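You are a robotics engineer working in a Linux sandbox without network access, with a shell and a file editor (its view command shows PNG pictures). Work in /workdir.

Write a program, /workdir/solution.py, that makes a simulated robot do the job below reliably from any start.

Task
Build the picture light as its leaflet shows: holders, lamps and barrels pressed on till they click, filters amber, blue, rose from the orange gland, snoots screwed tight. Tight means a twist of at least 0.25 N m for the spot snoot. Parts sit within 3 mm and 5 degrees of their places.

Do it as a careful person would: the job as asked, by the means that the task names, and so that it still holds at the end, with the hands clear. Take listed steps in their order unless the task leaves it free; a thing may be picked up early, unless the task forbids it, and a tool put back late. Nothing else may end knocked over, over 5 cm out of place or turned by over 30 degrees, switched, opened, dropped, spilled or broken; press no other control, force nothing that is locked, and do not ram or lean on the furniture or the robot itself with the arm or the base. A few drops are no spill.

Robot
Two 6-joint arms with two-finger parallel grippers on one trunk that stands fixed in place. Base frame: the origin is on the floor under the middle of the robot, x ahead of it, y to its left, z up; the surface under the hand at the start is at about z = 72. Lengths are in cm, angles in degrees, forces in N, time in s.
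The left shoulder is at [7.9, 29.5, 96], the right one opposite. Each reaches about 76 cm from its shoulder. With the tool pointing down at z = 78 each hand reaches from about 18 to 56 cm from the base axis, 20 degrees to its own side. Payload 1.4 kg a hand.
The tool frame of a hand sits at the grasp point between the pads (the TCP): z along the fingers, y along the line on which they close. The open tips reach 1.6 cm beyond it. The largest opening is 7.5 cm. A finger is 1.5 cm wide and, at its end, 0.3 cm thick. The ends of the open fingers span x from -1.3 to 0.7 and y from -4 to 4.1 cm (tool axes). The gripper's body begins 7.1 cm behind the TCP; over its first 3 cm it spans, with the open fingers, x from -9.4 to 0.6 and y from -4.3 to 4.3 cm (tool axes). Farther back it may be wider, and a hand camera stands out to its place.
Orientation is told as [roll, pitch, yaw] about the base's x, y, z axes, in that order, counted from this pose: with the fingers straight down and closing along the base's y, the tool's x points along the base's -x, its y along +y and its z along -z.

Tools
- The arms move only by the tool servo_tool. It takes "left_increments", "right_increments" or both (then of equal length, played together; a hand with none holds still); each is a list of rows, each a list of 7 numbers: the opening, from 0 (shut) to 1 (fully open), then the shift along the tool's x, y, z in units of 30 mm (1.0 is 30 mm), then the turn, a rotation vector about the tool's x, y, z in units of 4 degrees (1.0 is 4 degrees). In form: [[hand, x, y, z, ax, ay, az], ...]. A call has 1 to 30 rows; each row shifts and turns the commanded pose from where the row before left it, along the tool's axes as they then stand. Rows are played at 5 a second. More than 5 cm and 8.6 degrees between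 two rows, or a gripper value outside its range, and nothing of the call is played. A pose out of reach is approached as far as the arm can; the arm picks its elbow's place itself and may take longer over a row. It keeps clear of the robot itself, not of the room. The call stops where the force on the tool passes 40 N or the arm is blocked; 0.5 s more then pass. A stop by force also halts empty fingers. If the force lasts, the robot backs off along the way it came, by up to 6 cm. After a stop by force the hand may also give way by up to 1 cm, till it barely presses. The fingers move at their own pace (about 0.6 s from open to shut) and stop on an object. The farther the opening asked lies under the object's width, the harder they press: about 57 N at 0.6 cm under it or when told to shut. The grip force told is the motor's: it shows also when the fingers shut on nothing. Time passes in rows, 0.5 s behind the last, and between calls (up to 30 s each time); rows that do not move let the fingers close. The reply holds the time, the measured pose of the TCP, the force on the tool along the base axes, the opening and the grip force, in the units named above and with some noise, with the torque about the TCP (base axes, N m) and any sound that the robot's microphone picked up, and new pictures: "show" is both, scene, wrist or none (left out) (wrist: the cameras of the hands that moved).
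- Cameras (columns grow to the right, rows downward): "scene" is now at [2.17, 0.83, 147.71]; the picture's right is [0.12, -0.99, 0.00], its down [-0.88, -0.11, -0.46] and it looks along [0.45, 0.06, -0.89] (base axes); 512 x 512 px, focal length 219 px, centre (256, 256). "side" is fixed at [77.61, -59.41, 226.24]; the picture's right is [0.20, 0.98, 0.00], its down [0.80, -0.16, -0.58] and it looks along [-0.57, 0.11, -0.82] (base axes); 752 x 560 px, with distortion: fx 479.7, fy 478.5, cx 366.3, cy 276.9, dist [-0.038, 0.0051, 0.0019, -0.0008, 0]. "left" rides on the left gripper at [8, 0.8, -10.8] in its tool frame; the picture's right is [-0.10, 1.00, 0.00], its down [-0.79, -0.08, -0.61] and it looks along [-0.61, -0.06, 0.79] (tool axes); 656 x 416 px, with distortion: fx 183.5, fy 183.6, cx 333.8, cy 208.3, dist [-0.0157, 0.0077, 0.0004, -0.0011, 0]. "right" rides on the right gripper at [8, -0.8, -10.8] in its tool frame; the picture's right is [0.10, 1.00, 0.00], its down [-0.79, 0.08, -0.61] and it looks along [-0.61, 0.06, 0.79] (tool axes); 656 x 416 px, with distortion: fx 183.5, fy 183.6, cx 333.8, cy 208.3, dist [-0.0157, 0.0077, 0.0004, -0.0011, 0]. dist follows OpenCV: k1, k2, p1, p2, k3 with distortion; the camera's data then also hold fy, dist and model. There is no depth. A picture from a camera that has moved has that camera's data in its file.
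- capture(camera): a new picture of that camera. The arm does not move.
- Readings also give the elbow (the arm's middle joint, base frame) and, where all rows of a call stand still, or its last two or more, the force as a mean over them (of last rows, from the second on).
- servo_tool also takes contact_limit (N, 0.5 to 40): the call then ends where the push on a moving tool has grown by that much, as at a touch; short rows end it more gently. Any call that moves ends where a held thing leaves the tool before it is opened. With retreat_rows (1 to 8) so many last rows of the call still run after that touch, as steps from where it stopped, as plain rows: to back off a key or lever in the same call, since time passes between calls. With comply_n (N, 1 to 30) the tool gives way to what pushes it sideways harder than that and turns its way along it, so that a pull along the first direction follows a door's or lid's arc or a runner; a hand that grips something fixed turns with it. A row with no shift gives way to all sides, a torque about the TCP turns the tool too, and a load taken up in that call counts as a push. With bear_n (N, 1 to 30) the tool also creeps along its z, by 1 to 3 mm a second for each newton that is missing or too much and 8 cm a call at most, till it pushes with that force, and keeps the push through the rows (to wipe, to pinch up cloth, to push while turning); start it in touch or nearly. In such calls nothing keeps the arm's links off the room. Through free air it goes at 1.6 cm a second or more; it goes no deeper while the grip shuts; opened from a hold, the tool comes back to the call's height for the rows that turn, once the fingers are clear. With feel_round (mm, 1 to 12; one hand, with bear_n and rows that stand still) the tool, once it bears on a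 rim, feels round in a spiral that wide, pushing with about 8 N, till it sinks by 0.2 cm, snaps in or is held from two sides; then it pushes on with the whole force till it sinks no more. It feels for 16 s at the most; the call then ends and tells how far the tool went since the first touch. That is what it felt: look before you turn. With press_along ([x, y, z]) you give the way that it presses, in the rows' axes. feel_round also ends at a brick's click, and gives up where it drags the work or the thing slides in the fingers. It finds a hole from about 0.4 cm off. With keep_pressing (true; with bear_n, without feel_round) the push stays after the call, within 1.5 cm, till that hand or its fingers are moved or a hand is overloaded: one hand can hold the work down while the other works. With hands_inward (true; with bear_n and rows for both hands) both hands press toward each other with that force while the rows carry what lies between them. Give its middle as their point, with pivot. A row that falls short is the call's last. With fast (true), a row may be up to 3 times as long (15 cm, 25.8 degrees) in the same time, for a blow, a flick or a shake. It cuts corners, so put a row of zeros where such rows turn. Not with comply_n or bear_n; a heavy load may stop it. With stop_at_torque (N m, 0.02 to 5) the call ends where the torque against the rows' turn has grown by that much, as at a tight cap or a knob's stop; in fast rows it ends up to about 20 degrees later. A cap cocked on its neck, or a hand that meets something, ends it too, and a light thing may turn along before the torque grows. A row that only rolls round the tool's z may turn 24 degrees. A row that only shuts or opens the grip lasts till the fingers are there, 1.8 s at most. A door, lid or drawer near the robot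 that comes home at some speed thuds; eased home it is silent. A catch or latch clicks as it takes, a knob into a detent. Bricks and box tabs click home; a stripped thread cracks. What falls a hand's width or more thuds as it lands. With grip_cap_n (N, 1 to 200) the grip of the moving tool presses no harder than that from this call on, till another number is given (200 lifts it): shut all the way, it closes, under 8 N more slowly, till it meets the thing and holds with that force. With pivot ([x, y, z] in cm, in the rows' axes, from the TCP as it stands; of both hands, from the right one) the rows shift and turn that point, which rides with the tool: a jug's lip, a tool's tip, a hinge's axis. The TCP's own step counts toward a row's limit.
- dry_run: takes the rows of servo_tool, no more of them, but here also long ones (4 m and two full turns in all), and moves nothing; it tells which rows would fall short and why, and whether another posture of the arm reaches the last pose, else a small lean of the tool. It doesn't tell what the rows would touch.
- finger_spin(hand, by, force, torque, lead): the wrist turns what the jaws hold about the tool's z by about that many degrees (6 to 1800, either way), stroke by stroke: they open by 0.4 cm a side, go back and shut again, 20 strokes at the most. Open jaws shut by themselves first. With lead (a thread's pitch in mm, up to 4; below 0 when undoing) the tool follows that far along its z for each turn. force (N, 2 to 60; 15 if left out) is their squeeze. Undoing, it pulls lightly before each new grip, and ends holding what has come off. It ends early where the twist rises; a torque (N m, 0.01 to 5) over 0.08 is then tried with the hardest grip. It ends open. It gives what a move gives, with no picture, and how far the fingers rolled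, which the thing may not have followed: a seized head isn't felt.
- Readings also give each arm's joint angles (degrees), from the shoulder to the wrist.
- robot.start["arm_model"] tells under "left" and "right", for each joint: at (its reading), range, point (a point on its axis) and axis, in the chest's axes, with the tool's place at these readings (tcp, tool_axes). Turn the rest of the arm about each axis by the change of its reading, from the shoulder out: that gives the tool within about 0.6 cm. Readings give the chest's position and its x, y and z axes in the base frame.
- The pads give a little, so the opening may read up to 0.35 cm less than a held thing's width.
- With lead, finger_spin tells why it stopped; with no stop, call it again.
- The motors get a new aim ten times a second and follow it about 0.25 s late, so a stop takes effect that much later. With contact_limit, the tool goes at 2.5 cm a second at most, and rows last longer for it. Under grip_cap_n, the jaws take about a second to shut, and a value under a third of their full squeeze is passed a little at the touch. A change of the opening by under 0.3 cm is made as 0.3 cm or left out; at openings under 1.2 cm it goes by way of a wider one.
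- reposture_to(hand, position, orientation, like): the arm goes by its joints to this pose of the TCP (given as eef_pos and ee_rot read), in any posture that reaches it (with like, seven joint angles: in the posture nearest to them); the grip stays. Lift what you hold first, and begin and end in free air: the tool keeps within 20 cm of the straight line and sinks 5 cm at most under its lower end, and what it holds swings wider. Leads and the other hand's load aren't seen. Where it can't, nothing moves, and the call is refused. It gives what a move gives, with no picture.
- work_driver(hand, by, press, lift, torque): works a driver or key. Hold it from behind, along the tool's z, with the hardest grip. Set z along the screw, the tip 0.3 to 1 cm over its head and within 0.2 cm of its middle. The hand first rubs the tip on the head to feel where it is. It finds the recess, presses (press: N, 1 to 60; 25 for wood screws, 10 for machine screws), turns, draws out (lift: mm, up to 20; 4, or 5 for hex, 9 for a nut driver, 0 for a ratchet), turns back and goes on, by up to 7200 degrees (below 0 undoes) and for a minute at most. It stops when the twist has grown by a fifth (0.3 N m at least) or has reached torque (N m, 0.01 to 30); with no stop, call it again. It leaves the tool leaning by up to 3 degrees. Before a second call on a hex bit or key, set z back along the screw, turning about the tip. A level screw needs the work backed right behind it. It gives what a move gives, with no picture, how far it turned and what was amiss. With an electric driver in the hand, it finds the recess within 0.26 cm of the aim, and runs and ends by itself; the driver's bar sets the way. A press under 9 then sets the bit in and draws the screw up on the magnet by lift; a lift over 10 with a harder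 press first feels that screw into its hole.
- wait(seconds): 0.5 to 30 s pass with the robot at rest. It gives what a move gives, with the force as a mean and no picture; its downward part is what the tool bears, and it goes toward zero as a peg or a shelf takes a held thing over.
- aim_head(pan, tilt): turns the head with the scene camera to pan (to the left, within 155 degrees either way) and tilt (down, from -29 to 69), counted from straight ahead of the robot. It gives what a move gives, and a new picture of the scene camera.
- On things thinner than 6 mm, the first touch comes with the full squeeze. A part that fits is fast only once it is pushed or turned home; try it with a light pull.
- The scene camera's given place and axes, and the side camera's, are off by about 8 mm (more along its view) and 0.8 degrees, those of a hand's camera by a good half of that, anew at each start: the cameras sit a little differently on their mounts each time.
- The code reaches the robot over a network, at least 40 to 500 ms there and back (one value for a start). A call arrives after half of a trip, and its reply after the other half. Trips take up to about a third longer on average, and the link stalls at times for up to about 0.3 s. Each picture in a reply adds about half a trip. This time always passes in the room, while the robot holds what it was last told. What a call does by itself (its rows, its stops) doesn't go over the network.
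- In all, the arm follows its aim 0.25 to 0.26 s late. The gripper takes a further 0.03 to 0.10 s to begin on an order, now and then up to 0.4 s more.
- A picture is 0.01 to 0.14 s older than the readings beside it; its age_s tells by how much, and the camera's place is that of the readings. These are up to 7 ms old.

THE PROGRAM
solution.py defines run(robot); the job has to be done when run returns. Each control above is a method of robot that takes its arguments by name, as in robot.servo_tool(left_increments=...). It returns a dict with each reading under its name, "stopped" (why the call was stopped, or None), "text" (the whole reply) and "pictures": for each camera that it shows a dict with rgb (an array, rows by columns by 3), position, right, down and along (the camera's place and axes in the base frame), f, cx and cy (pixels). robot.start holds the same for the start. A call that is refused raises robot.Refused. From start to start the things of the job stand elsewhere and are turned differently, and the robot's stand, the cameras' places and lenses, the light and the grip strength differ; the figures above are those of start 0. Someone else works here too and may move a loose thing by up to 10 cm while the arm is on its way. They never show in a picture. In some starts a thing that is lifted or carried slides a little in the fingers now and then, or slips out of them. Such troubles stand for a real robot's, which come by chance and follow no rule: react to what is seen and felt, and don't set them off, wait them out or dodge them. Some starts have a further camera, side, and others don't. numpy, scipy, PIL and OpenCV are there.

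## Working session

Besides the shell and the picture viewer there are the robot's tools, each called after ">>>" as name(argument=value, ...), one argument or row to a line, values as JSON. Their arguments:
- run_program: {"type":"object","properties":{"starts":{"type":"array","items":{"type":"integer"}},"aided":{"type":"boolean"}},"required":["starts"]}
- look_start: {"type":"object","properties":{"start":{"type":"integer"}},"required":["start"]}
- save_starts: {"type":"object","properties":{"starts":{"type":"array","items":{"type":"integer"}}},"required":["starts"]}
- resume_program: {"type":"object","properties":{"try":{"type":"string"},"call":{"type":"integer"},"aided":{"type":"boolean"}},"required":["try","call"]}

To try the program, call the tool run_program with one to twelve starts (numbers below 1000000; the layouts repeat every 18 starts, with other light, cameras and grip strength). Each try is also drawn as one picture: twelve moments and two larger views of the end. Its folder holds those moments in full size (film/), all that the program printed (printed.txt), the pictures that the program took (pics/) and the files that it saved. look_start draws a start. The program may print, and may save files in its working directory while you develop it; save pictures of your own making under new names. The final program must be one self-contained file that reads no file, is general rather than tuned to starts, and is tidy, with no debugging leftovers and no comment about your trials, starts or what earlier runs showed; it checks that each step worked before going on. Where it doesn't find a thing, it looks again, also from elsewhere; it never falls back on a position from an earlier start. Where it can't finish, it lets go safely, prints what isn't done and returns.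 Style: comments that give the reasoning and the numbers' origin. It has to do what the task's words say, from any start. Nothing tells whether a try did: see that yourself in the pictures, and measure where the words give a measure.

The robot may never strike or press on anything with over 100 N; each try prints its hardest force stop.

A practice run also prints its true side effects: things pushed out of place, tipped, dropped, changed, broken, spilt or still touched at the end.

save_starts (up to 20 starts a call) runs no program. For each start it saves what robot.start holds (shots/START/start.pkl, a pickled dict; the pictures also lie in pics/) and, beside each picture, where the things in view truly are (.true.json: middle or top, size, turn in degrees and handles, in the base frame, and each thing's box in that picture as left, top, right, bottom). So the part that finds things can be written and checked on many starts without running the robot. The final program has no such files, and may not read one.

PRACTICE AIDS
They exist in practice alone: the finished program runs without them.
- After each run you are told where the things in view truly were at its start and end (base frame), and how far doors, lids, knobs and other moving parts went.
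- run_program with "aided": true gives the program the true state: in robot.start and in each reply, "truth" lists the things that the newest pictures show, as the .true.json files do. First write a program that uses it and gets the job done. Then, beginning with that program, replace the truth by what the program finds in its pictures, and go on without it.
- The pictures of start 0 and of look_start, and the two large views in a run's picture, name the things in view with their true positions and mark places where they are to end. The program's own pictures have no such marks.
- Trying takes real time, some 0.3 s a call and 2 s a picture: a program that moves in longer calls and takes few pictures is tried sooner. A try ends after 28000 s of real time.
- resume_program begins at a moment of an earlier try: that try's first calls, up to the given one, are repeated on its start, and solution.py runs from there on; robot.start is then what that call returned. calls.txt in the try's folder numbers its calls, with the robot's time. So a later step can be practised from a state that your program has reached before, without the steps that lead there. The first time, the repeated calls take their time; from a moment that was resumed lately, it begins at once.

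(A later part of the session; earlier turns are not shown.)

>>> run_program(
  starts=[132,133,134,135,136,137,138,139,140,141,142,143],
)

```text
start 132: the program ran to its end; ended at 2788 s after 1361 calls; force stops 0; side effects: none; picture: runs/048_start132/film.png
truly, at the start (base frame, cm): ceiling bar middle [52.4, 0.2, 74.5], turned -90.0 degrees; amber filter middle [61.6, 0.6, 73.9], turned 171.0 degrees; blue filter middle [38.5, 10.0, 73.9], turned -108.0 degrees; rose filter middle [39.2, 29.7, 73.9], turned 13.0 degrees; lamp holder middle [40.3, -35.1, 76.3], turned -90.0 degrees; spot lamp middle [45.3, 19.2, 75.0], turned -11.0 degrees; spot barrel middle [40.4, -22.0, 75.7], turned 150.0 degrees; spot snoot middle [40.4, 40.2, 74.8], turned 71.0 degrees; lamp holder middle [49.4, -44.1, 73.9], turned -172.0 degrees; spot lamp middle [40.5, -0.7, 75.0], turned 15.0 degrees; spot barrel middle [49.9, -26.2, 75.7], turned -90.0 degrees; spot snoot middle [50.0, 33.8, 75.0], turned 180.0 degrees; lamp holder middle [65.5, -42.7, 74.3], turned -131.0 degrees; spot lamp middle [64.4, 18.2, 75.0], turned 33.0 degrees; spot barrel middle [37.4, -13.8, 75.7], turned 104.0 degrees; spot snoot middle [60.6, 36.0, 75.0], turned -140.0 degrees
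truly, at the end (base frame, cm): ceiling bar middle [52.4, 0.2, 74.5], turned -90.0 degrees; amber filter middle [52.4, 10.4, 84.7], turned 124.0 degrees; blue filter middle [52.4, -0.7, 84.7], turned -151.0 degrees; rose filter middle [52.4, -11.6, 84.7], turned -6.0 degrees; lamp holder middle [52.4, -11.7, 77.6], turned -91.0 degrees; spot lamp middle [52.4, -11.7, 81.4], turned -92.0 degrees; spot barrel middle [52.4, -0.7, 82.1], turned 150.0 degrees; spot snoot middle [52.5, 10.3, 85.6], turned -176.0 degrees; lamp holder middle [52.4, -0.7, 77.6], turned -91.0 degrees; spot barrel middle [52.4, -11.7, 82.1], turned -80.0 degrees; spot snoot middle [52.4, -0.7, 85.6], turned -56.0 degrees; lamp holder middle [52.4, 10.3, 77.6], turned -91.0 degrees; spot lamp middle [52.4, 10.3, 81.5], turned 91.0 degrees; spot barrel middle [52.5, 10.3, 82.1], turned 13.0 degrees; spot snoot middle [52.4, -11.7, 85.6], turned 147.0 degrees; bag sealer plug middle [37.0, 60.3, 93.8], turned 180.0 degrees
Setback with the lamp: the lamp does not find its socket.
Setback with the snoot: the snoot does not find its barrel.
Setback with the snoot: the snoot does not find its barrel.
Setback with the snoot: the snoot does not find its barrel.
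The picture light is built.

start 133: the program ran to its end; ended at 1771 s after 899 calls; force stops 0; side effects: none; picture: runs/048_start133/film.png
truly, at the start (base frame, cm): ceiling bar middle [51.0, 5.9, 74.5], turned -90.0 degrees; amber filter middle [52.2, -20.2, 73.9], turned 117.0 degrees; blue filter middle [61.0, -12.8, 73.9], turned 77.0 degrees; rose filter middle [34.4, 5.8, 73.9], turned -33.0 degrees; lamp holder middle [43.5, -38.3, 73.9], turned -7.0 degrees; spot lamp middle [42.5, -1.5, 75.0], turned 112.0 degrees; spot barrel middle [41.2, -15.2, 75.7], turned 28.0 degrees; spot snoot middle [34.7, 24.1, 75.0], turned -101.0 degrees; lamp holder middle [39.9, -23.4, 76.2], turned -20.0 degrees; spot lamp middle [63.2, 29.1, 75.0], turned -93.0 degrees; spot barrel middle [58.6, 3.0, 75.7], turned -88.0 degrees; spot snoot middle [44.0, 43.8, 75.0], turned -109.0 degrees; lamp holder middle [64.7, -38.9, 73.9], turned -97.0 degrees; spot lamp middle [42.0, 23.7, 75.0], turned -57.0 degrees; spot barrel middle [63.3, -22.5, 75.7], turned 78.0 degrees; spot snoot middle [62.3, 37.7, 75.0], turned -176.0 degrees
truly, at the end (base frame, cm): ceiling bar middle [50.9, 5.8, 74.5], turned -90.0 degrees; amber filter middle [50.9, 15.9, 84.7], turned 158.0 degrees; blue filter middle [50.9, 5.0, 84.7], turned 86.0 degrees; rose filter middle [50.6, -6.0, 84.7], turned -60.0 degrees; lamp holder middle [50.9, 15.9, 77.6], turned 89.0 degrees; spot lamp middle [50.7, -6.1, 81.5], turned 89.0 degrees; spot barrel middle [50.9, 4.9, 82.1], turned 48.0 degrees; spot snoot middle [50.6, -6.1, 85.6], turned -136.0 degrees; lamp holder middle [50.8, -6.1, 77.7], turned -91.0 degrees; spot lamp middle [50.9, 15.9, 81.4], turned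 -90.0 degrees; spot barrel middle [50.9, 15.9, 82.1], turned -72.0 degrees; spot snoot middle [50.9, 4.9, 85.6], turned -167.0 degrees; lamp holder middle [50.9, 4.9, 77.6], turned 89.0 degrees; spot lamp middle [50.9, 4.9, 81.4], turned -91.0 degrees; spot barrel middle [50.7, -6.1, 82.1], turned 97.0 degrees; spot snoot middle [50.9, 15.9, 85.6], turned 148.0 degrees
The picture light is built.

start 134: the program ran to its end; ended at 1853 s after 949 calls; force stops 0; side effects: none; picture: runs/048_start134/film.png
truly, at the start (base frame, cm): ceiling bar middle [36.0, 10.9, 74.5], turned -90.0 degrees; amber filter middle [19.8, 14.0, 73.9], turned -179.0 degrees; blue filter middle [35.3, -11.9, 73.9], turned 178.0 degrees; rose filter middle [44.6, 21.8, 73.9], turned -157.0 degrees; lamp holder middle [19.8, -7.2, 76.2], turned 106.0 degrees; spot lamp middle [20.9, 24.0, 75.0], turned 12.0 degrees; spot barrel middle [45.1, 7.4, 75.7], turned 151.0 degrees; spot snoot middle [20.5, 47.1, 75.0], turned 131.0 degrees; lamp holder middle [45.0, -15.5, 76.2], turned -110.0 degrees; spot lamp middle [33.5, 36.0, 75.1], turned -90.0 degrees; spot barrel middle [42.6, -31.8, 75.2], turned 82.0 degrees; spot snoot middle [32.4, 51.3, 74.6], turned -31.0 degrees; lamp holder middle [48.6, -24.2, 76.2], turned 180.0 degrees; spot lamp middle [28.1, 31.6, 74.5], turned -175.0 degrees; spot barrel middle [44.0, -2.9, 75.7], turned -100.0 degrees; spot snoot middle [47.4, 43.3, 75.0], turned 128.0 degrees
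truly, at the end (base frame, cm): ceiling bar middle [36.0, 10.9, 74.5], turned -90.0 degrees; amber filter middle [36.0, 21.0, 84.7], turned -124.0 degrees; blue filter middle [35.9, 10.1, 84.7], turned -155.0 degrees; rose filter middle [35.8, -0.9, 84.7], turned -175.0 degrees; lamp holder middle [36.0, 21.0, 77.6], turned 89.0 degrees; spot barrel middle [36.0, 21.0, 82.1], turned 173.0 degrees; spot snoot middle [36.0, 21.0, 85.6], turned 20.0 degrees; lamp holder middle [35.9, -1.0, 77.6], turned -91.0 degrees; spot lamp middle [36.0, 10.0, 81.4], turned -90.0 degrees; spot barrel middle [36.0, 10.0, 82.1], turned -135.0 degrees; spot snoot middle [35.9, -1.0, 85.6], turned -180.0 degrees; lamp holder middle [36.0, 10.0, 77.6], turned -91.0 degrees; spot lamp middle [35.9, -1.0, 81.5], turned -95.0 degrees; spot barrel middle [35.9, -1.0, 82.1], turned -76.0 degrees; spot snoot middle [36.0, 10.0, 85.6], turned 67.0 degrees; shipping label middle [41.8, -46.8, 79.5], turned -90.0 degrees
Setback with the amber: the fingers did not close on the amber as planned.
The picture light is built.

start 135: the program ran to its end; ended at 2300 s after 1115 calls; force stops 0; side effects: none; picture: runs/048_start135/film.png
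truly, at the start (base frame, cm): ceiling bar middle [54.6, 1.8, 74.5], turned -92.0 degrees; amber filter middle [39.5, -14.9, 73.9], turned -96.0 degrees; blue filter middle [65.9, -14.3, 73.9], turned -70.0 degrees; rose filter middle [39.7, 9.6, 73.9], turned 74.0 degrees; lamp holder middle [38.3, -47.5, 75.0], turned -92.0 degrees; spot lamp middle [44.0, 23.6, 75.0], turned -17.0 degrees; spot barrel middle [39.7, -26.3, 75.7], turned -97.0 degrees; spot snoot middle [42.3, 37.4, 75.0], turned -132.0 degrees; lamp holder middle [58.5, -21.6, 76.2], turned -178.0 degrees; spot lamp middle [37.8, 23.5, 75.0], turned -18.0 degrees; spot barrel middle [43.6, -6.7, 75.7], turned 28.0 degrees; spot snoot middle [56.6, 36.6, 75.0], turned 124.0 degrees; lamp holder middle [49.0, -20.1, 76.2], turned -176.0 degrees; spot lamp middle [62.6, 12.8, 75.0], turned -164.0 degrees; spot barrel middle [63.8, 1.5, 75.7], turned -52.0 degrees; spot snoot middle [64.8, 19.9, 75.0], turned -12.0 degrees
truly, at the end (base frame, cm): ceiling bar middle [54.5, 1.9, 74.5], turned -92.0 degrees; amber filter middle [54.9, 12.0, 84.7], turned -149.0 degrees; blue filter middle [54.5, 1.0, 84.7], turned -36.0 degrees; rose filter middle [54.1, -10.0, 84.7], turned 40.0 degrees; lamp holder middle [54.9, 12.0, 77.6], turned 87.0 degrees; spot barrel middle [54.1, -10.1, 82.1], turned -75.0 degrees; spot snoot middle [54.5, 0.9, 85.6], turned 154.0 degrees; lamp holder middle [54.5, 0.9, 77.6], turned -93.0 degrees; spot lamp middle [54.1, -10.1, 81.5], turned -94.0 degrees; spot barrel middle [54.5, 0.9, 82.1], turned 27.0 degrees; spot snoot middle [54.9, 12.0, 85.6], turned -35.0 degrees; lamp holder middle [54.1, -10.1, 77.6], turned -93.0 degrees; spot lamp middle [54.5, 0.9,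 81.4], turned 86.0 degrees; spot barrel middle [54.9, 12.0, 82.1], turned -89.0 degrees; spot snoot middle [54.0, -10.1, 85.6], turned -65.0 degrees; pastel box middle [39.0, -52.5, 73.1], turned -2.0 degrees
Setback with the lamp: the lamp does not find its socket.
The picture light is built.

start 136: the program ran to its end; ended at 2158 s after 1096 calls; force stops 1, the hardest at 40 N; side effects: none; picture: runs/048_start136/film.png
truly, at the start (base frame, cm): ceiling bar middle [39.5, 7.9, 74.5], turned -90.0 degrees; amber filter middle [23.0, 6.9, 73.9], turned 177.0 degrees; blue filter middle [47.5, 18.7, 73.9], turned -180.0 degrees; rose filter middle [29.9, 2.5, 73.9], turned 20.0 degrees; lamp holder middle [25.0, -11.2, 76.2], turned -117.0 degrees; spot lamp middle [28.7, 23.9, 75.0], turned 149.0 degrees; spot barrel middle [51.1, -14.8, 75.7], turned 175.0 degrees; spot snoot middle [23.3, 41.5, 75.0], turned 145.0 degrees; lamp holder middle [41.1, -36.5, 73.9], turned -153.0 degrees; spot lamp middle [20.3, 32.7, 73.9], turned -180.0 degrees; spot barrel middle [52.2, -34.4, 75.2], turned 104.0 degrees; spot snoot middle [38.4, 44.4, 75.0], turned -76.0 degrees; lamp holder middle [46.7, -19.9, 75.1], turned -23.0 degrees; spot lamp middle [50.0, 24.9, 75.0], turned 95.0 degrees; spot barrel middle [47.8, 4.8, 75.7], turned -158.0 degrees; spot snoot middle [46.2, 41.6, 75.0], turned -180.0 degrees
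truly, at the end (base frame, cm): ceiling bar middle [39.4, 7.9, 74.5], turned -90.0 degrees; amber filter middle [39.2, 17.9, 84.7], turned -126.0 degrees; blue filter middle [39.4, 7.1, 84.7], turned 173.0 degrees; rose filter middle [39.5, -4.0, 84.7], turned -34.0 degrees; lamp holder middle [39.4, -4.0, 77.6], turned -91.0 degrees; spot barrel middle [39.4, -4.0, 82.1], turned -166.0 degrees; spot snoot middle [39.1, 18.0, 85.6], turned 174.0 degrees; lamp holder middle [39.4, 7.0, 77.6], turned -91.0 degrees; spot barrel middle [39.4, 7.0, 82.1], turned -76.0 degrees; spot snoot middle [39.4, -4.0, 85.6], turned 80.0 degrees; lamp holder middle [39.3, 18.0, 77.6], turned -90.0 degrees; spot lamp middle [39.4, -4.0, 81.4], turned -91.0 degrees; spot barrel middle [39.2, 18.0, 82.1], turned -156.0 degrees; spot snoot middle [39.4, 7.0, 85.6], turned 143.0 degrees; bag sealer plug middle [22.0, 65.3, 93.8], turned 180.0 degrees; pastel box middle [24.0, -47.3, 73.1], turned -2.0 degrees
Setback with the lamp: the lamp is not where it was.
Setback with the lamp: no clear way leads there.
Setback with the lamp: no clear way leads there.
Setback with the lamp: the lamp is not where it was.
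Setback with the barrel: stopped in row 6 (left hand): the held thing left the tool; the commanded pose is now the measured one.
The picture light is built.

start 137: the program ran to its end; ended at 1874 s after 984 calls; force stops 0; side effects: none; picture: runs/048_start137/film.png
truly, at the start (base frame, cm): ceiling bar middle [43.9, -2.3, 74.5], turned -88.0 degrees; amber filter middle [32.4, -8.0, 73.9], turned -178.0 degrees; blue filter middle [29.7, -16.3, 73.9], turned -144.0 degrees; rose filter middle [31.7, 14.5, 73.9], turned 29.0 degrees; lamp holder middle [37.2, -45.3, 73.9], turned -8.0 degrees; spot lamp middle [31.3, 6.4, 75.0], turned 43.0 degrees; spot barrel middle [28.4, -29.4, 75.7], turned 45.0 degrees; spot snoot middle [30.5, 32.6, 75.0], turned -179.0 degrees; lamp holder middle [53.3, -23.8, 76.2], turned 130.0 degrees; spot lamp middle [40.6, 19.4, 75.0], turned 120.0 degrees; spot barrel middle [43.1, -24.3, 75.7], turned -160.0 degrees; spot snoot middle [40.0, 32.7, 75.0], turned -179.0 degrees; lamp holder middle [50.7, -36.1, 76.3], turned -89.0 degrees; spot lamp middle [52.5, 12.3, 75.0], turned -106.0 degrees; spot barrel middle [54.9, -8.3, 75.7], turned 50.0 degrees; spot snoot middle [52.7, 19.5, 75.0], turned 11.0 degrees
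truly, at the end (base frame, cm): ceiling bar middle [43.8, -2.2, 74.5], turned -88.0 degrees; amber filter middle [43.5, 7.8, 84.7], turned -138.0 degrees; blue filter middle [43.9, -3.1, 84.7], turned -170.0 degrees; rose filter middle [44.1, -14.1, 84.7], turned -15.0 degrees; lamp holder middle [43.5, 7.8, 77.6], turned 90.0 degrees; spot lamp middle [44.1, -14.1, 81.5], turned 90.0 degrees; spot barrel middle [43.8, -3.1, 82.1], turned 2.0 degrees; spot snoot middle [43.5, 7.9, 85.6], turned 64.0 degrees; lamp holder middle [43.8, -3.1, 77.6], turned 90.0 degrees; spot lamp middle [43.5, 7.8, 81.4], turned 90.0 degrees; spot barrel middle [44.1, -14.1, 82.1], turned 128.0 degrees; spot snoot middle [44.1, -14.1, 85.6], turned 32.0 degrees; lamp holder middle [44.1, -14.1, 77.6], turned -90.0 degrees; spot lamp middle [43.8, -3.1, 81.4], turned 91.0 degrees; spot barrel middle [43.5, 7.9, 82.1], turned 22.0 degrees; spot snoot middle [43.8, -3.1, 85.6], turned -11.0 degrees
Setback with the lamp: the lamp is not where it was.
Setback with the rose: stopped in row 6 (right hand): the held thing left the tool; the commanded pose is now the measured one.
The picture light is built.

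start 138: the program ran to its end; ended at 2138 s after 1051 calls; force stops 0; side effects: none; picture: runs/048_start138/film.png
truly, at the start (base frame, cm): ceiling bar middle [44.9, 1.0, 74.5], turned -89.0 degrees; amber filter middle [55.2, 4.7, 73.9], turned 18.0 degrees; blue filter middle [27.9, -3.3, 73.9], turned -94.0 degrees; rose filter middle [35.6, 14.9, 73.9], turned 169.0 degrees; lamp holder middle [33.7, -34.7, 76.3], turned -89.0 degrees; spot lamp middle [56.6, 14.5, 75.0], turned -44.0 degrees; spot barrel middle [31.2, -24.7, 75.7], turned 172.0 degrees; spot snoot middle [31.8, 36.5, 75.0], turned -10.0 degrees; lamp holder middle [47.5, -49.9, 75.0], turned 109.0 degrees; spot lamp middle [28.8, 10.0, 75.0], turned 48.0 degrees; spot barrel middle [43.2, -24.1, 75.7], turned -35.0 degrees; spot snoot middle [40.8, 41.3, 74.7], turned -121.0 degrees; lamp holder middle [53.7, -25.8, 76.2], turned -103.0 degrees; spot lamp middle [56.5, 24.6, 75.0], turned -86.0 degrees; spot barrel middle [56.4, -17.2, 75.7], turned 49.0 degrees; spot snoot middle [54.7, 34.6, 75.0], turned -141.0 degrees
truly, at the end (base frame, cm): ceiling bar middle [44.8, 1.0, 74.5], turned -89.0 degrees; amber filter middle [44.7, 11.1, 84.7], turned 34.0 degrees; blue filter middle [44.9, 0.2, 84.7], turned -64.0 degrees; rose filter middle [45.0, -10.8, 84.7], turned 137.0 degrees; lamp holder middle [45.1, -10.9, 77.6], turned -90.0 degrees; spot lamp middle [44.6, 11.1, 81.4], turned -93.0 degrees; spot barrel middle [44.6, 11.1, 82.1], turned -168.0 degrees; spot snoot middle [44.6, 11.1, 85.6], turned -101.0 degrees; lamp holder middle [44.6, 11.1, 77.6], turned -90.0 degrees; spot barrel middle [45.0, -10.9, 82.1], turned -27.0 degrees; spot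 snoot middle [45.0, -10.9, 85.6], turned 78.0 degrees; lamp holder middle [44.9, 0.1, 77.6], turned -90.0 degrees; spot barrel middle [44.9, 0.1, 82.1], turned 59.0 degrees; spot snoot middle [44.8, 0.1, 85.6], turned 150.0 degrees; bag sealer cord middle [31.4, 63.7, 86.4]; pastel box middle [29.0, -52.3, 73.1], turned -2.0 degrees
Setback with the holder: no holder was found.
The picture light is built.

start 139: the program ran to its end; ended at 1742 s after 876 calls; force stops 0; side effects: none; picture: runs/048_start139/film.png
truly, at the start (base frame, cm): ceiling bar middle [38.5, -3.4, 74.5], turned -93.0 degrees; amber filter middle [31.0, -2.8, 73.9], turned 9.0 degrees; blue filter middle [23.7, -12.5, 73.9], turned 44.0 degrees; rose filter middle [29.8, 16.7, 73.9], turned -92.0 degrees; lamp holder middle [24.8, -38.2, 76.3], turned -93.0 degrees; spot lamp middle [23.8, 26.3, 75.0], turned 52.0 degrees; spot barrel middle [23.0, -23.8, 75.7], turned 20.0 degrees; spot snoot middle [31.7, 32.5, 75.0], turned -95.0 degrees; lamp holder middle [34.2, -38.6, 76.3], turned -93.0 degrees; spot lamp middle [49.1, 33.6, 75.0], turned 42.0 degrees; spot barrel middle [39.9, -28.5, 75.7], turned -159.0 degrees; spot snoot middle [41.8, 28.1, 75.0], turned -5.0 degrees; lamp holder middle [44.4, -49.0, 73.9], turned 10.0 degrees; spot lamp middle [46.8, 21.3, 75.1], turned -93.0 degrees; spot barrel middle [47.6, -14.8, 75.7], turned 130.0 degrees; spot snoot middle [49.7, 8.3, 75.0], turned -39.0 degrees
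truly, at the end (base frame, cm): ceiling bar middle [38.5, -3.4, 74.5], turned -93.0 degrees; amber filter middle [39.0, 6.7, 84.7], turned 17.0 degrees; blue filter middle [38.3, -4.3, 84.7], turned 85.0 degrees; rose filter middle [37.8, -15.1, 84.7], turned -131.0 degrees; lamp holder middle [38.4, -4.3, 77.6], turned -94.0 degrees; spot barrel middle [37.8, -15.2, 82.1], turned 29.0 degrees; spot snoot middle [39.0, 6.7, 85.6], turned 175.0 degrees; lamp holder middle [37.8, -15.2, 77.6], turned -94.0 degrees; spot lamp middle [38.4, -4.3, 81.5], turned -92.0 degrees; spot barrel middle [39.0, 6.7, 82.1], turned -112.0 degrees; spot snoot middle [38.3, -4.3, 85.6], turned -55.0 degrees; lamp holder middle [39.0, 6.7, 77.6], turned 86.0 degrees; spot lamp middle [37.8, -15.2, 81.5], turned -96.0 degrees; spot barrel middle [38.4, -4.3, 82.1], turned 120.0 degrees; spot snoot middle [37.8, -15.2, 85.6], turned -112.0 degrees; bag sealer plug middle [22.0, 55.3, 93.8], turned 180.0 degrees
The picture light is built.

start 140: the program ran to its end; ended at 2309 s after 1074 calls; force stops 0; side effects: none; picture: runs/048_start140/film.png
truly, at the start (base frame, cm): ceiling bar middle [45.2, 0.9, 74.5], turned -89.0 degrees; amber filter middle [55.9, -11.4, 73.9], turned -169.0 degrees; blue filter middle [32.0, -7.0, 73.9], turned -155.0 degrees; rose filter middle [32.1, 4.8, 73.9], turned 67.0 degrees; lamp holder middle [29.6, -39.3, 76.2], turned -67.0 degrees; spot lamp middle [30.9, 17.8, 75.0], turned -66.0 degrees; spot barrel middle [32.8, -19.7, 75.7], turned -69.0 degrees; spot snoot middle [33.3, 37.4, 75.0], turned -2.0 degrees; lamp holder middle [45.4, -44.0, 73.9], turned -32.0 degrees; spot lamp middle [55.4, 43.5, 73.3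], turned -168.0 degrees; spot barrel middle [38.2, -28.4, 75.7], turned -32.0 degrees; spot snoot middle [41.7, 40.7, 74.8], turned 90.0 degrees; lamp holder middle [57.4, -23.7, 76.2], turned -63.0 degrees; spot lamp middle [55.2, 12.3, 75.0], turned 106.0 degrees; spot barrel middle [56.5, 3.4, 75.7], turned -85.0 degrees; spot snoot middle [55.7, 19.6, 75.0], turned -95.0 degrees
truly, at the end (base frame, cm): ceiling bar middle [45.2, 0.8, 74.5], turned -89.0 degrees; amber filter middle [45.1, 10.9, 84.7], turned 158.0 degrees; blue filter middle [45.2, 0.0, 84.7], turned -139.0 degrees; rose filter middle [45.4, -11.1, 84.7], turned 19.0 degrees; lamp holder middle [45.4, -11.1, 77.6], turned -90.0 degrees; spot barrel middle [45.2, -0.1, 82.1], turned -49.0 degrees; spot snoot middle [45.1, 10.9, 85.6], turned -49.0 degrees; lamp holder middle [45.1, 10.9, 77.6], turned 90.0 degrees; spot lamp middle [45.4, -11.1, 81.5], turned 89.0 degrees; spot barrel middle [45.4, -11.1, 82.1], turned -19.0 degrees; spot snoot middle [45.4, -11.1, 85.6], turned -64.0 degrees; lamp holder middle [45.2, -0.1, 77.6], turned -90.0 degrees; spot lamp middle [45.1, 10.9, 81.4], turned 93.0 degrees; spot barrel middle [45.1, 10.9, 82.1], turned -59.0 degrees; spot snoot middle [45.2, -0.1, 85.6], turned -125.0 degrees; bag sealer plug middle [27.0, 60.3, 93.8], turned 180.0 degrees
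Setback with the holder: the holder does not find its socket.
Setback with the barrel: stopped in row 5 (right hand): the held thing left the tool; the commanded pose is now the measured one.
Setback with the barrel: the barrel is not where it was.
Setback with the snoot: the fingers did not close on the snoot as planned.
The picture light is built.

start 141: the program ran to its end; ended at 2582 s after 1163 calls; force stops 0; side effects: none; picture: runs/048_start141/film.png
truly, at the start (base frame, cm): ceiling bar middle [35.6, -2.1, 74.5], turned -91.0 degrees; amber filter middle [47.0, -17.3, 73.9], turned -99.0 degrees; blue filter middle [19.2, -2.7, 73.9], turned -129.0 degrees; rose filter middle [47.6, 15.2, 73.9], turned -168.0 degrees; lamp holder middle [22.8, -37.2, 76.3], turned -91.0 degrees; spot lamp middle [25.2, 12.8, 75.0], turned 79.0 degrees; spot barrel middle [22.1, -24.4, 75.7], turned 128.0 degrees; spot snoot middle [24.4, 31.8, 75.0], turned 179.0 degrees; lamp holder middle [34.4, -56.5, 74.6], turned 169.0 degrees; spot lamp middle [29.3, 1.3, 75.0], turned 0.0 degrees; spot barrel middle [32.6, -24.2, 75.7], turned -47.0 degrees; spot snoot middle [33.2, 33.8, 75.0], turned 171.0 degrees; lamp holder middle [41.8, -37.6, 76.3], turned -91.0 degrees; spot lamp middle [35.8, 26.2, 75.0], turned -154.0 degrees; spot barrel middle [43.1, -28.2, 75.7], turned 118.0 degrees; spot snoot middle [42.2, 35.9, 75.0], turned 115.0 degrees
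truly, at the end (base frame, cm): ceiling bar middle [35.6, -2.1, 74.5], turned -92.0 degrees; amber filter middle [35.9, 8.2, 84.8], turned -88.0 degrees; blue filter middle [35.5, -3.0, 84.7], turned -57.0 degrees; rose filter middle [35.2, -13.9, 84.7], turned 146.0 degrees; lamp holder middle [35.5, -2.9, 77.6], turned -93.0 degrees; spot lamp middle [35.5, -2.9, 81.4], turned 86.0 degrees; spot barrel middle [35.2, -13.9, 82.1], turned 137.0 degrees; spot snoot middle [35.9, 8.3, 85.6], turned 56.0 degrees; lamp holder middle [35.9, 8.1, 77.7], turned 87.0 degrees; spot lamp middle [35.2, -13.9, 81.4], turned -94.0 degrees; spot barrel middle [35.5, -2.9, 82.1], turned -53.0 degrees; spot snoot middle [35.5, -2.9, 85.6], turned 79.0 degrees; lamp holder middle [35.2, -13.9, 77.6], turned -93.0 degrees; spot lamp middle [35.9, 8.2, 81.5], turned -91.0 degrees; spot barrel middle [35.9, 8.2, 82.2], turned 175.0 degrees; spot snoot middle [35.2, -13.9, 85.6], turned 17.0 degrees
Setback with the holder: stopped in row 5 (right hand): the held thing left the tool; the commanded pose is now the measured one.
Setback with the barrel: the barrel is not where it was.
Setback with the blue: the blue does not find its socket.
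Setback with the snoot: the snoot does not find its barrel.
The picture light is built.

start 142: the program ran to its end; ended at 1961 s after 944 calls; force stops 0; side effects: none; picture: runs/048_start142/film.png
truly, at the start (base frame, cm): ceiling bar middle [40.7, 6.0, 74.5], turned -92.0 degrees; amber filter middle [28.6, 1.8, 73.9], turned -167.0 degrees; blue filter middle [26.0, -9.6, 73.9], turned 64.0 degrees; rose filter middle [49.9, 1.4, 73.9], turned -96.0 degrees; lamp holder middle [27.7, -29.0, 76.3], turned -92.0 degrees; spot lamp middle [30.6, 22.8, 75.0], turned -72.0 degrees; spot barrel middle [30.3, -20.5, 75.7], turned -17.0 degrees; spot snoot middle [26.8, 38.8, 75.0], turned -157.0 degrees; lamp holder middle [51.5, -7.5, 76.2], turned 46.0 degrees; spot lamp middle [31.4, 13.9, 75.0], turned -155.0 degrees; spot barrel middle [37.4, -20.3, 75.7], turned -92.0 degrees; spot snoot middle [40.2, 46.0, 74.8], turned -32.0 degrees; lamp holder middle [54.7, -38.3, 73.9], turned 149.0 degrees; spot lamp middle [46.3, 35.5, 75.0], turned -117.0 degrees; spot barrel middle [46.8, -16.3, 75.7], turned -146.0 degrees; spot snoot middle [49.2, 12.2, 75.0], turned -20.0 degrees
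truly, at the end (base frame, cm): ceiling bar middle [40.7, 6.1, 74.5], turned -92.0 degrees; amber filter middle [40.9, 16.3, 84.7], turned -100.0 degrees; blue filter middle [40.6, 5.2, 84.7], turned 101.0 degrees; rose filter middle [40.2, -5.8, 84.7], turned -72.0 degrees; lamp holder middle [40.3, -5.8, 77.6], turned -93.0 degrees; spot lamp middle [40.6, 5.2, 81.4], turned -94.0 degrees; spot barrel middle [41.0, 16.3, 82.1], turned 5.0 degrees; spot snoot middle [40.6, 5.2, 85.6], turned 96.0 degrees; lamp holder middle [40.6, 5.2, 77.6], turned 87.0 degrees; spot lamp middle [40.3, -5.8, 81.4], turned 86.0 degrees; spot barrel middle [40.6, 5.2, 82.1], turned -54.0 degrees; spot snoot middle [40.3, -5.8, 85.6], turned -1.0 degrees; lamp holder middle [41.0, 16.2, 77.6], turned 87.0 degrees; spot lamp middle [41.0, 16.3, 81.5], turned -93.0 degrees; spot barrel middle [40.3, -5.8, 82.1], turned 3.0 degrees; spot snoot middle [41.0, 16.3, 85.6], turned -53.0 degrees
Setback with the holder: something lies under the holder.
Setback with the holder: the holder is not where it was.
Setback with the snoot: the snoot did not come tight.
The picture light is built.

start 143: the program ran to its end; ended at 1964 s after 936 calls; force stops 0; side effects: none; picture: runs/048_start143/film.png
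truly, at the start (base frame, cm): ceiling bar middle [46.0, 10.9, 74.5], turned -90.0 degrees; amber filter middle [29.7, 9.8, 73.9], turned -45.0 degrees; blue filter middle [38.1, -1.8, 73.9], turned 19.0 degrees; rose filter middle [34.0, 19.9, 73.9], turned -90.0 degrees; lamp holder middle [30.1, -34.7, 74.6], turned -97.0 degrees; spot lamp middle [30.2, 45.9, 75.0], turned -153.0 degrees; spot barrel middle [38.5, -12.4, 75.7], turned -46.0 degrees; spot snoot middle [35.5, 27.9, 75.0], turned -62.0 degrees; lamp holder middle [40.2, -34.3, 74.6], turned 92.0 degrees; spot lamp middle [57.1, 30.4, 75.0], turned 102.0 degrees; spot barrel middle [54.7, -31.5, 75.3], turned 22.0 degrees; spot snoot middle [41.6, 47.3, 75.0], turned 120.0 degrees; lamp holder middle [57.9, -5.6, 76.2], turned -108.0 degrees; spot lamp middle [54.2, 11.5, 75.0], turned 34.0 degrees; spot barrel middle [51.4, -18.1, 75.7], turned -125.0 degrees; spot snoot middle [51.6, 42.1, 75.0], turned 153.0 degrees
truly, at the end (base frame, cm): ceiling bar middle [45.9, 10.9, 74.5], turned -90.0 degrees; amber filter middle [45.9, 21.1, 84.7], turned 4.0 degrees; blue filter middle [45.9, 10.0, 84.7], turned -8.0 degrees; rose filter middle [45.7, -1.0, 84.7], turned -140.0 degrees; lamp holder middle [45.9, -1.0, 77.6], turned -91.0 degrees; spot lamp middle [45.9, 21.0, 81.4], turned 88.0 degrees; spot barrel middle [45.9, 21.0, 82.1], turned -1.0 degrees; spot snoot middle [45.9, 21.0, 85.6], turned -58.0 degrees; lamp holder middle [45.9, 21.0, 77.6], turned 89.0 degrees; spot lamp middle [45.8, -1.0, 81.5], turned 90.0 degrees; spot barrel middle [45.9, 10.0, 82.1], turned 49.0 degrees; spot snoot middle [45.8, -1.0, 85.6], turned 42.0 degrees; lamp holder middle [45.9, 10.0, 77.6],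 turned -91.0 degrees; spot lamp middle [45.9, 10.0, 81.4], turned 89.0 degrees; spot barrel middle [45.8, -1.0, 82.1], turned -98.0 degrees; spot snoot middle [45.9, 10.0, 85.6], turned 79.0 degrees
The picture light is built.
```

```bash
cd /workdir; ls runs | tail -15; cmp solution.py dev/old/final_v1.py && echo same; ls runs/048_start136
```

```text
047_start129
047_start130
047_start131
048_start132
048_start133
048_start134
048_start135
048_start136
048_start137
048_start138
048_start139
048_start140
048_start141
048_start142
048_start143
same
calls.txt
film
film.png
pics
printed.txt
solution.py
```

View /workdir/runs/048_start136/film.png

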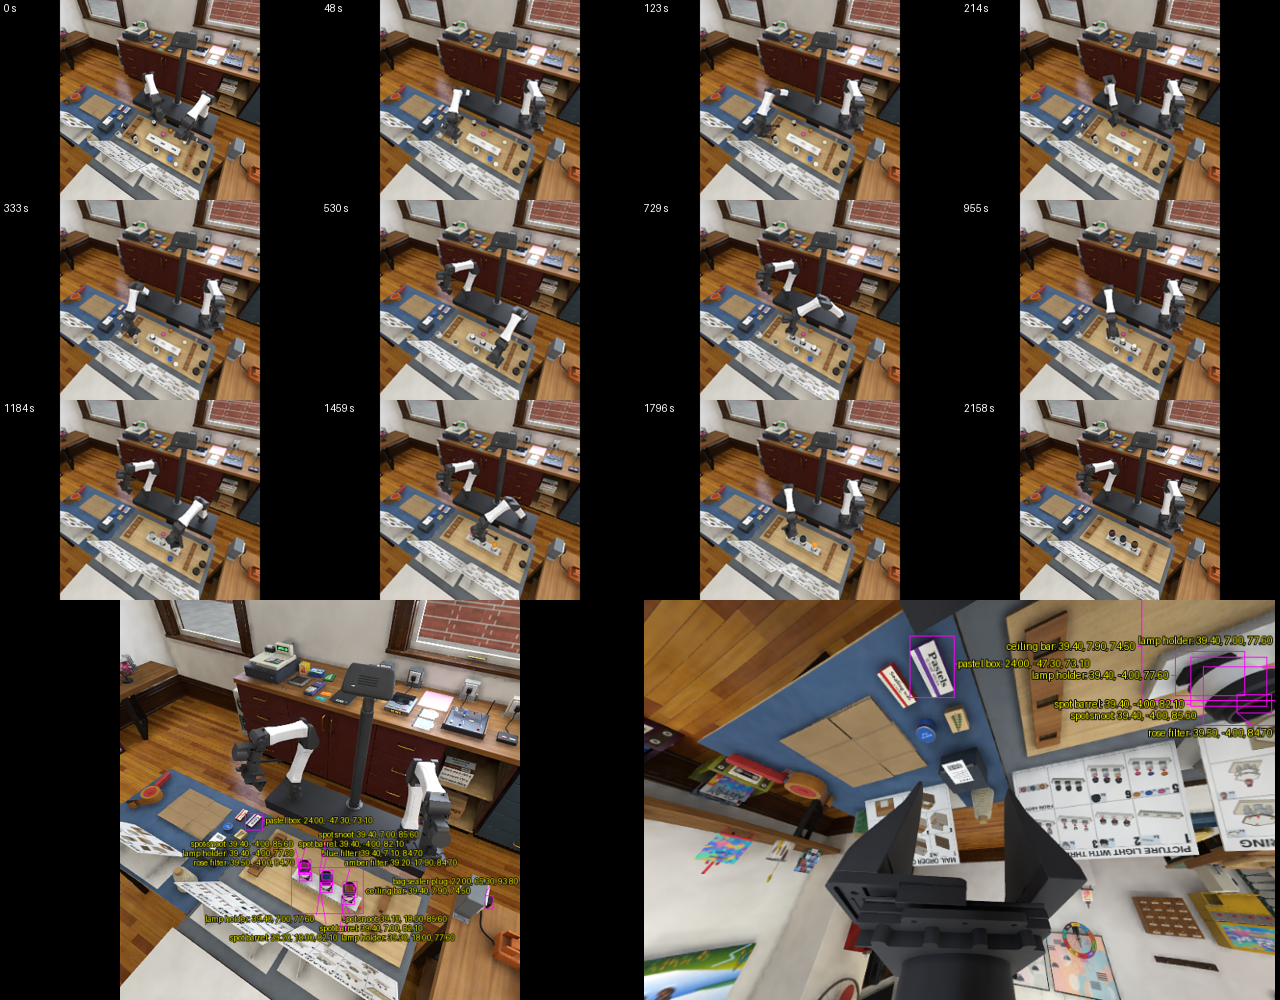

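View /workdir/runs/048_start141/film.png

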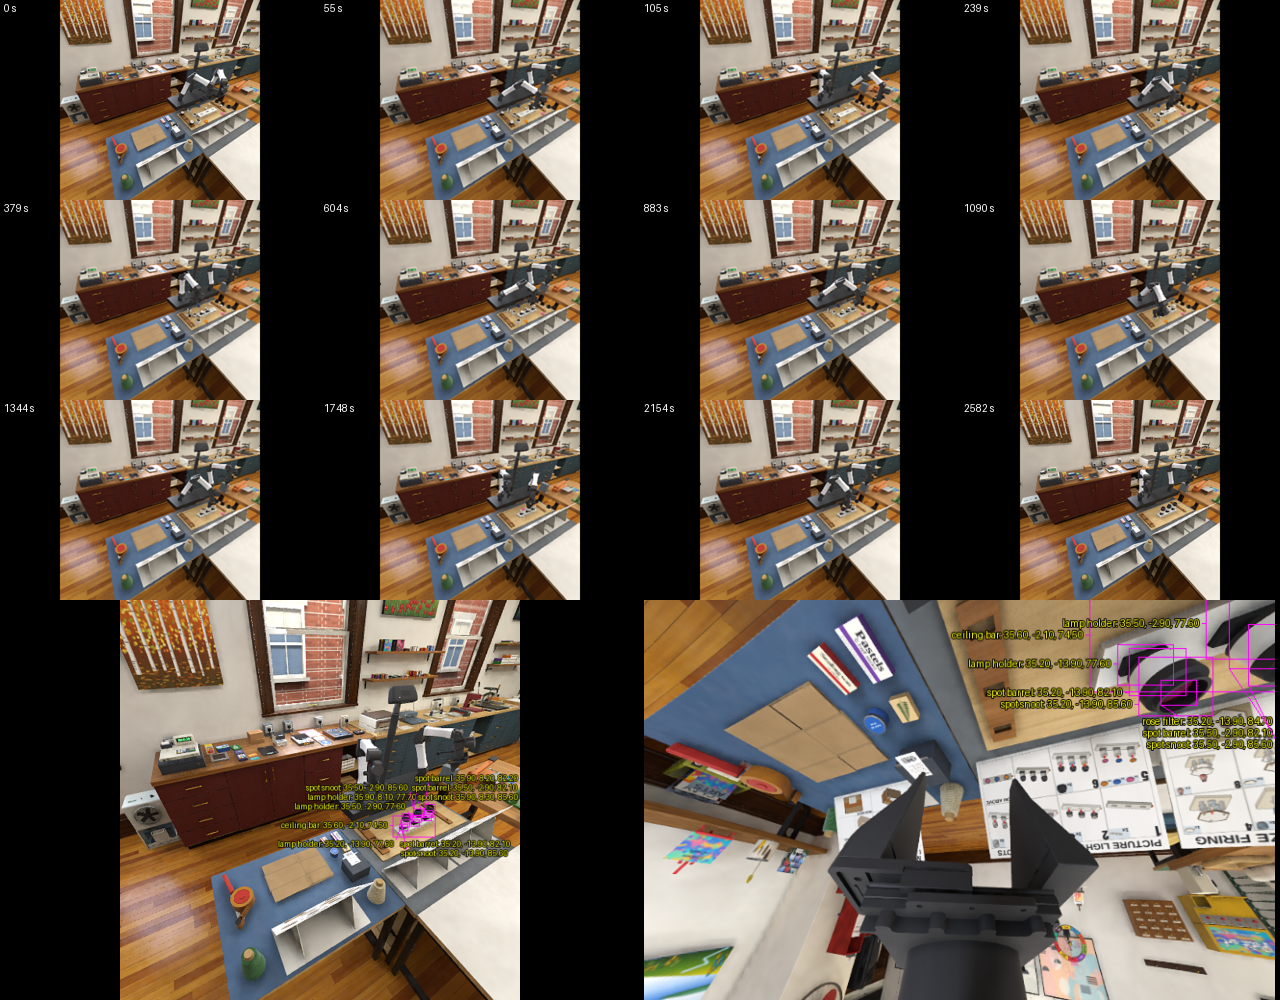

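View /workdir/runs/048_start142/film.png

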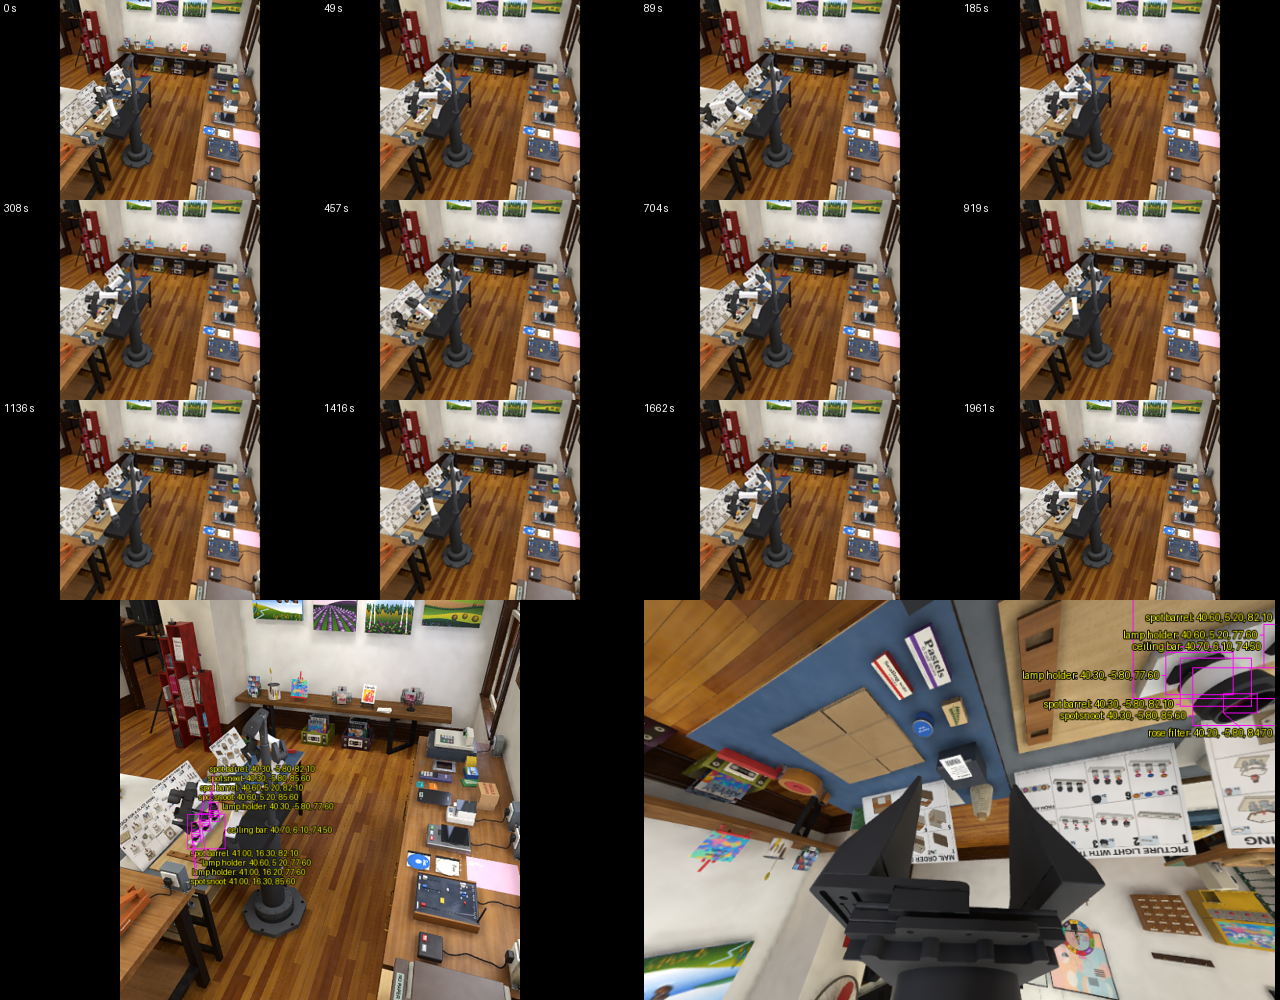

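```bash
cd /workdir; for s in 141 142 136; do echo "== $s"; cut -c1-220 runs/048_start$s/printed.txt | head -60; done
```

```text
== 141
Setback with the holder: stopped in row 5 (right hand): the held thing left the tool; the commanded pose is now the measured one.
Setback with the barrel: the barrel is not where it was.
Setback with the blue: the blue does not find its socket.
Setback with the snoot: the snoot does not find its barrel.
The picture light is built.
== 142
Setback with the holder: something lies under the holder.
Setback with the holder: the holder is not where it was.
Setback with the snoot: the snoot did not come tight.
The picture light is built.
== 136
Setback with the lamp: the lamp is not where it was.
Setback with the lamp: no clear way leads there.
Setback with the lamp: no clear way leads there.
Setback with the lamp: the lamp is not where it was.
Setback with the barrel: stopped in row 6 (left hand): the held thing left the tool; the commanded pose is now the measured one.
The picture light is built.
```

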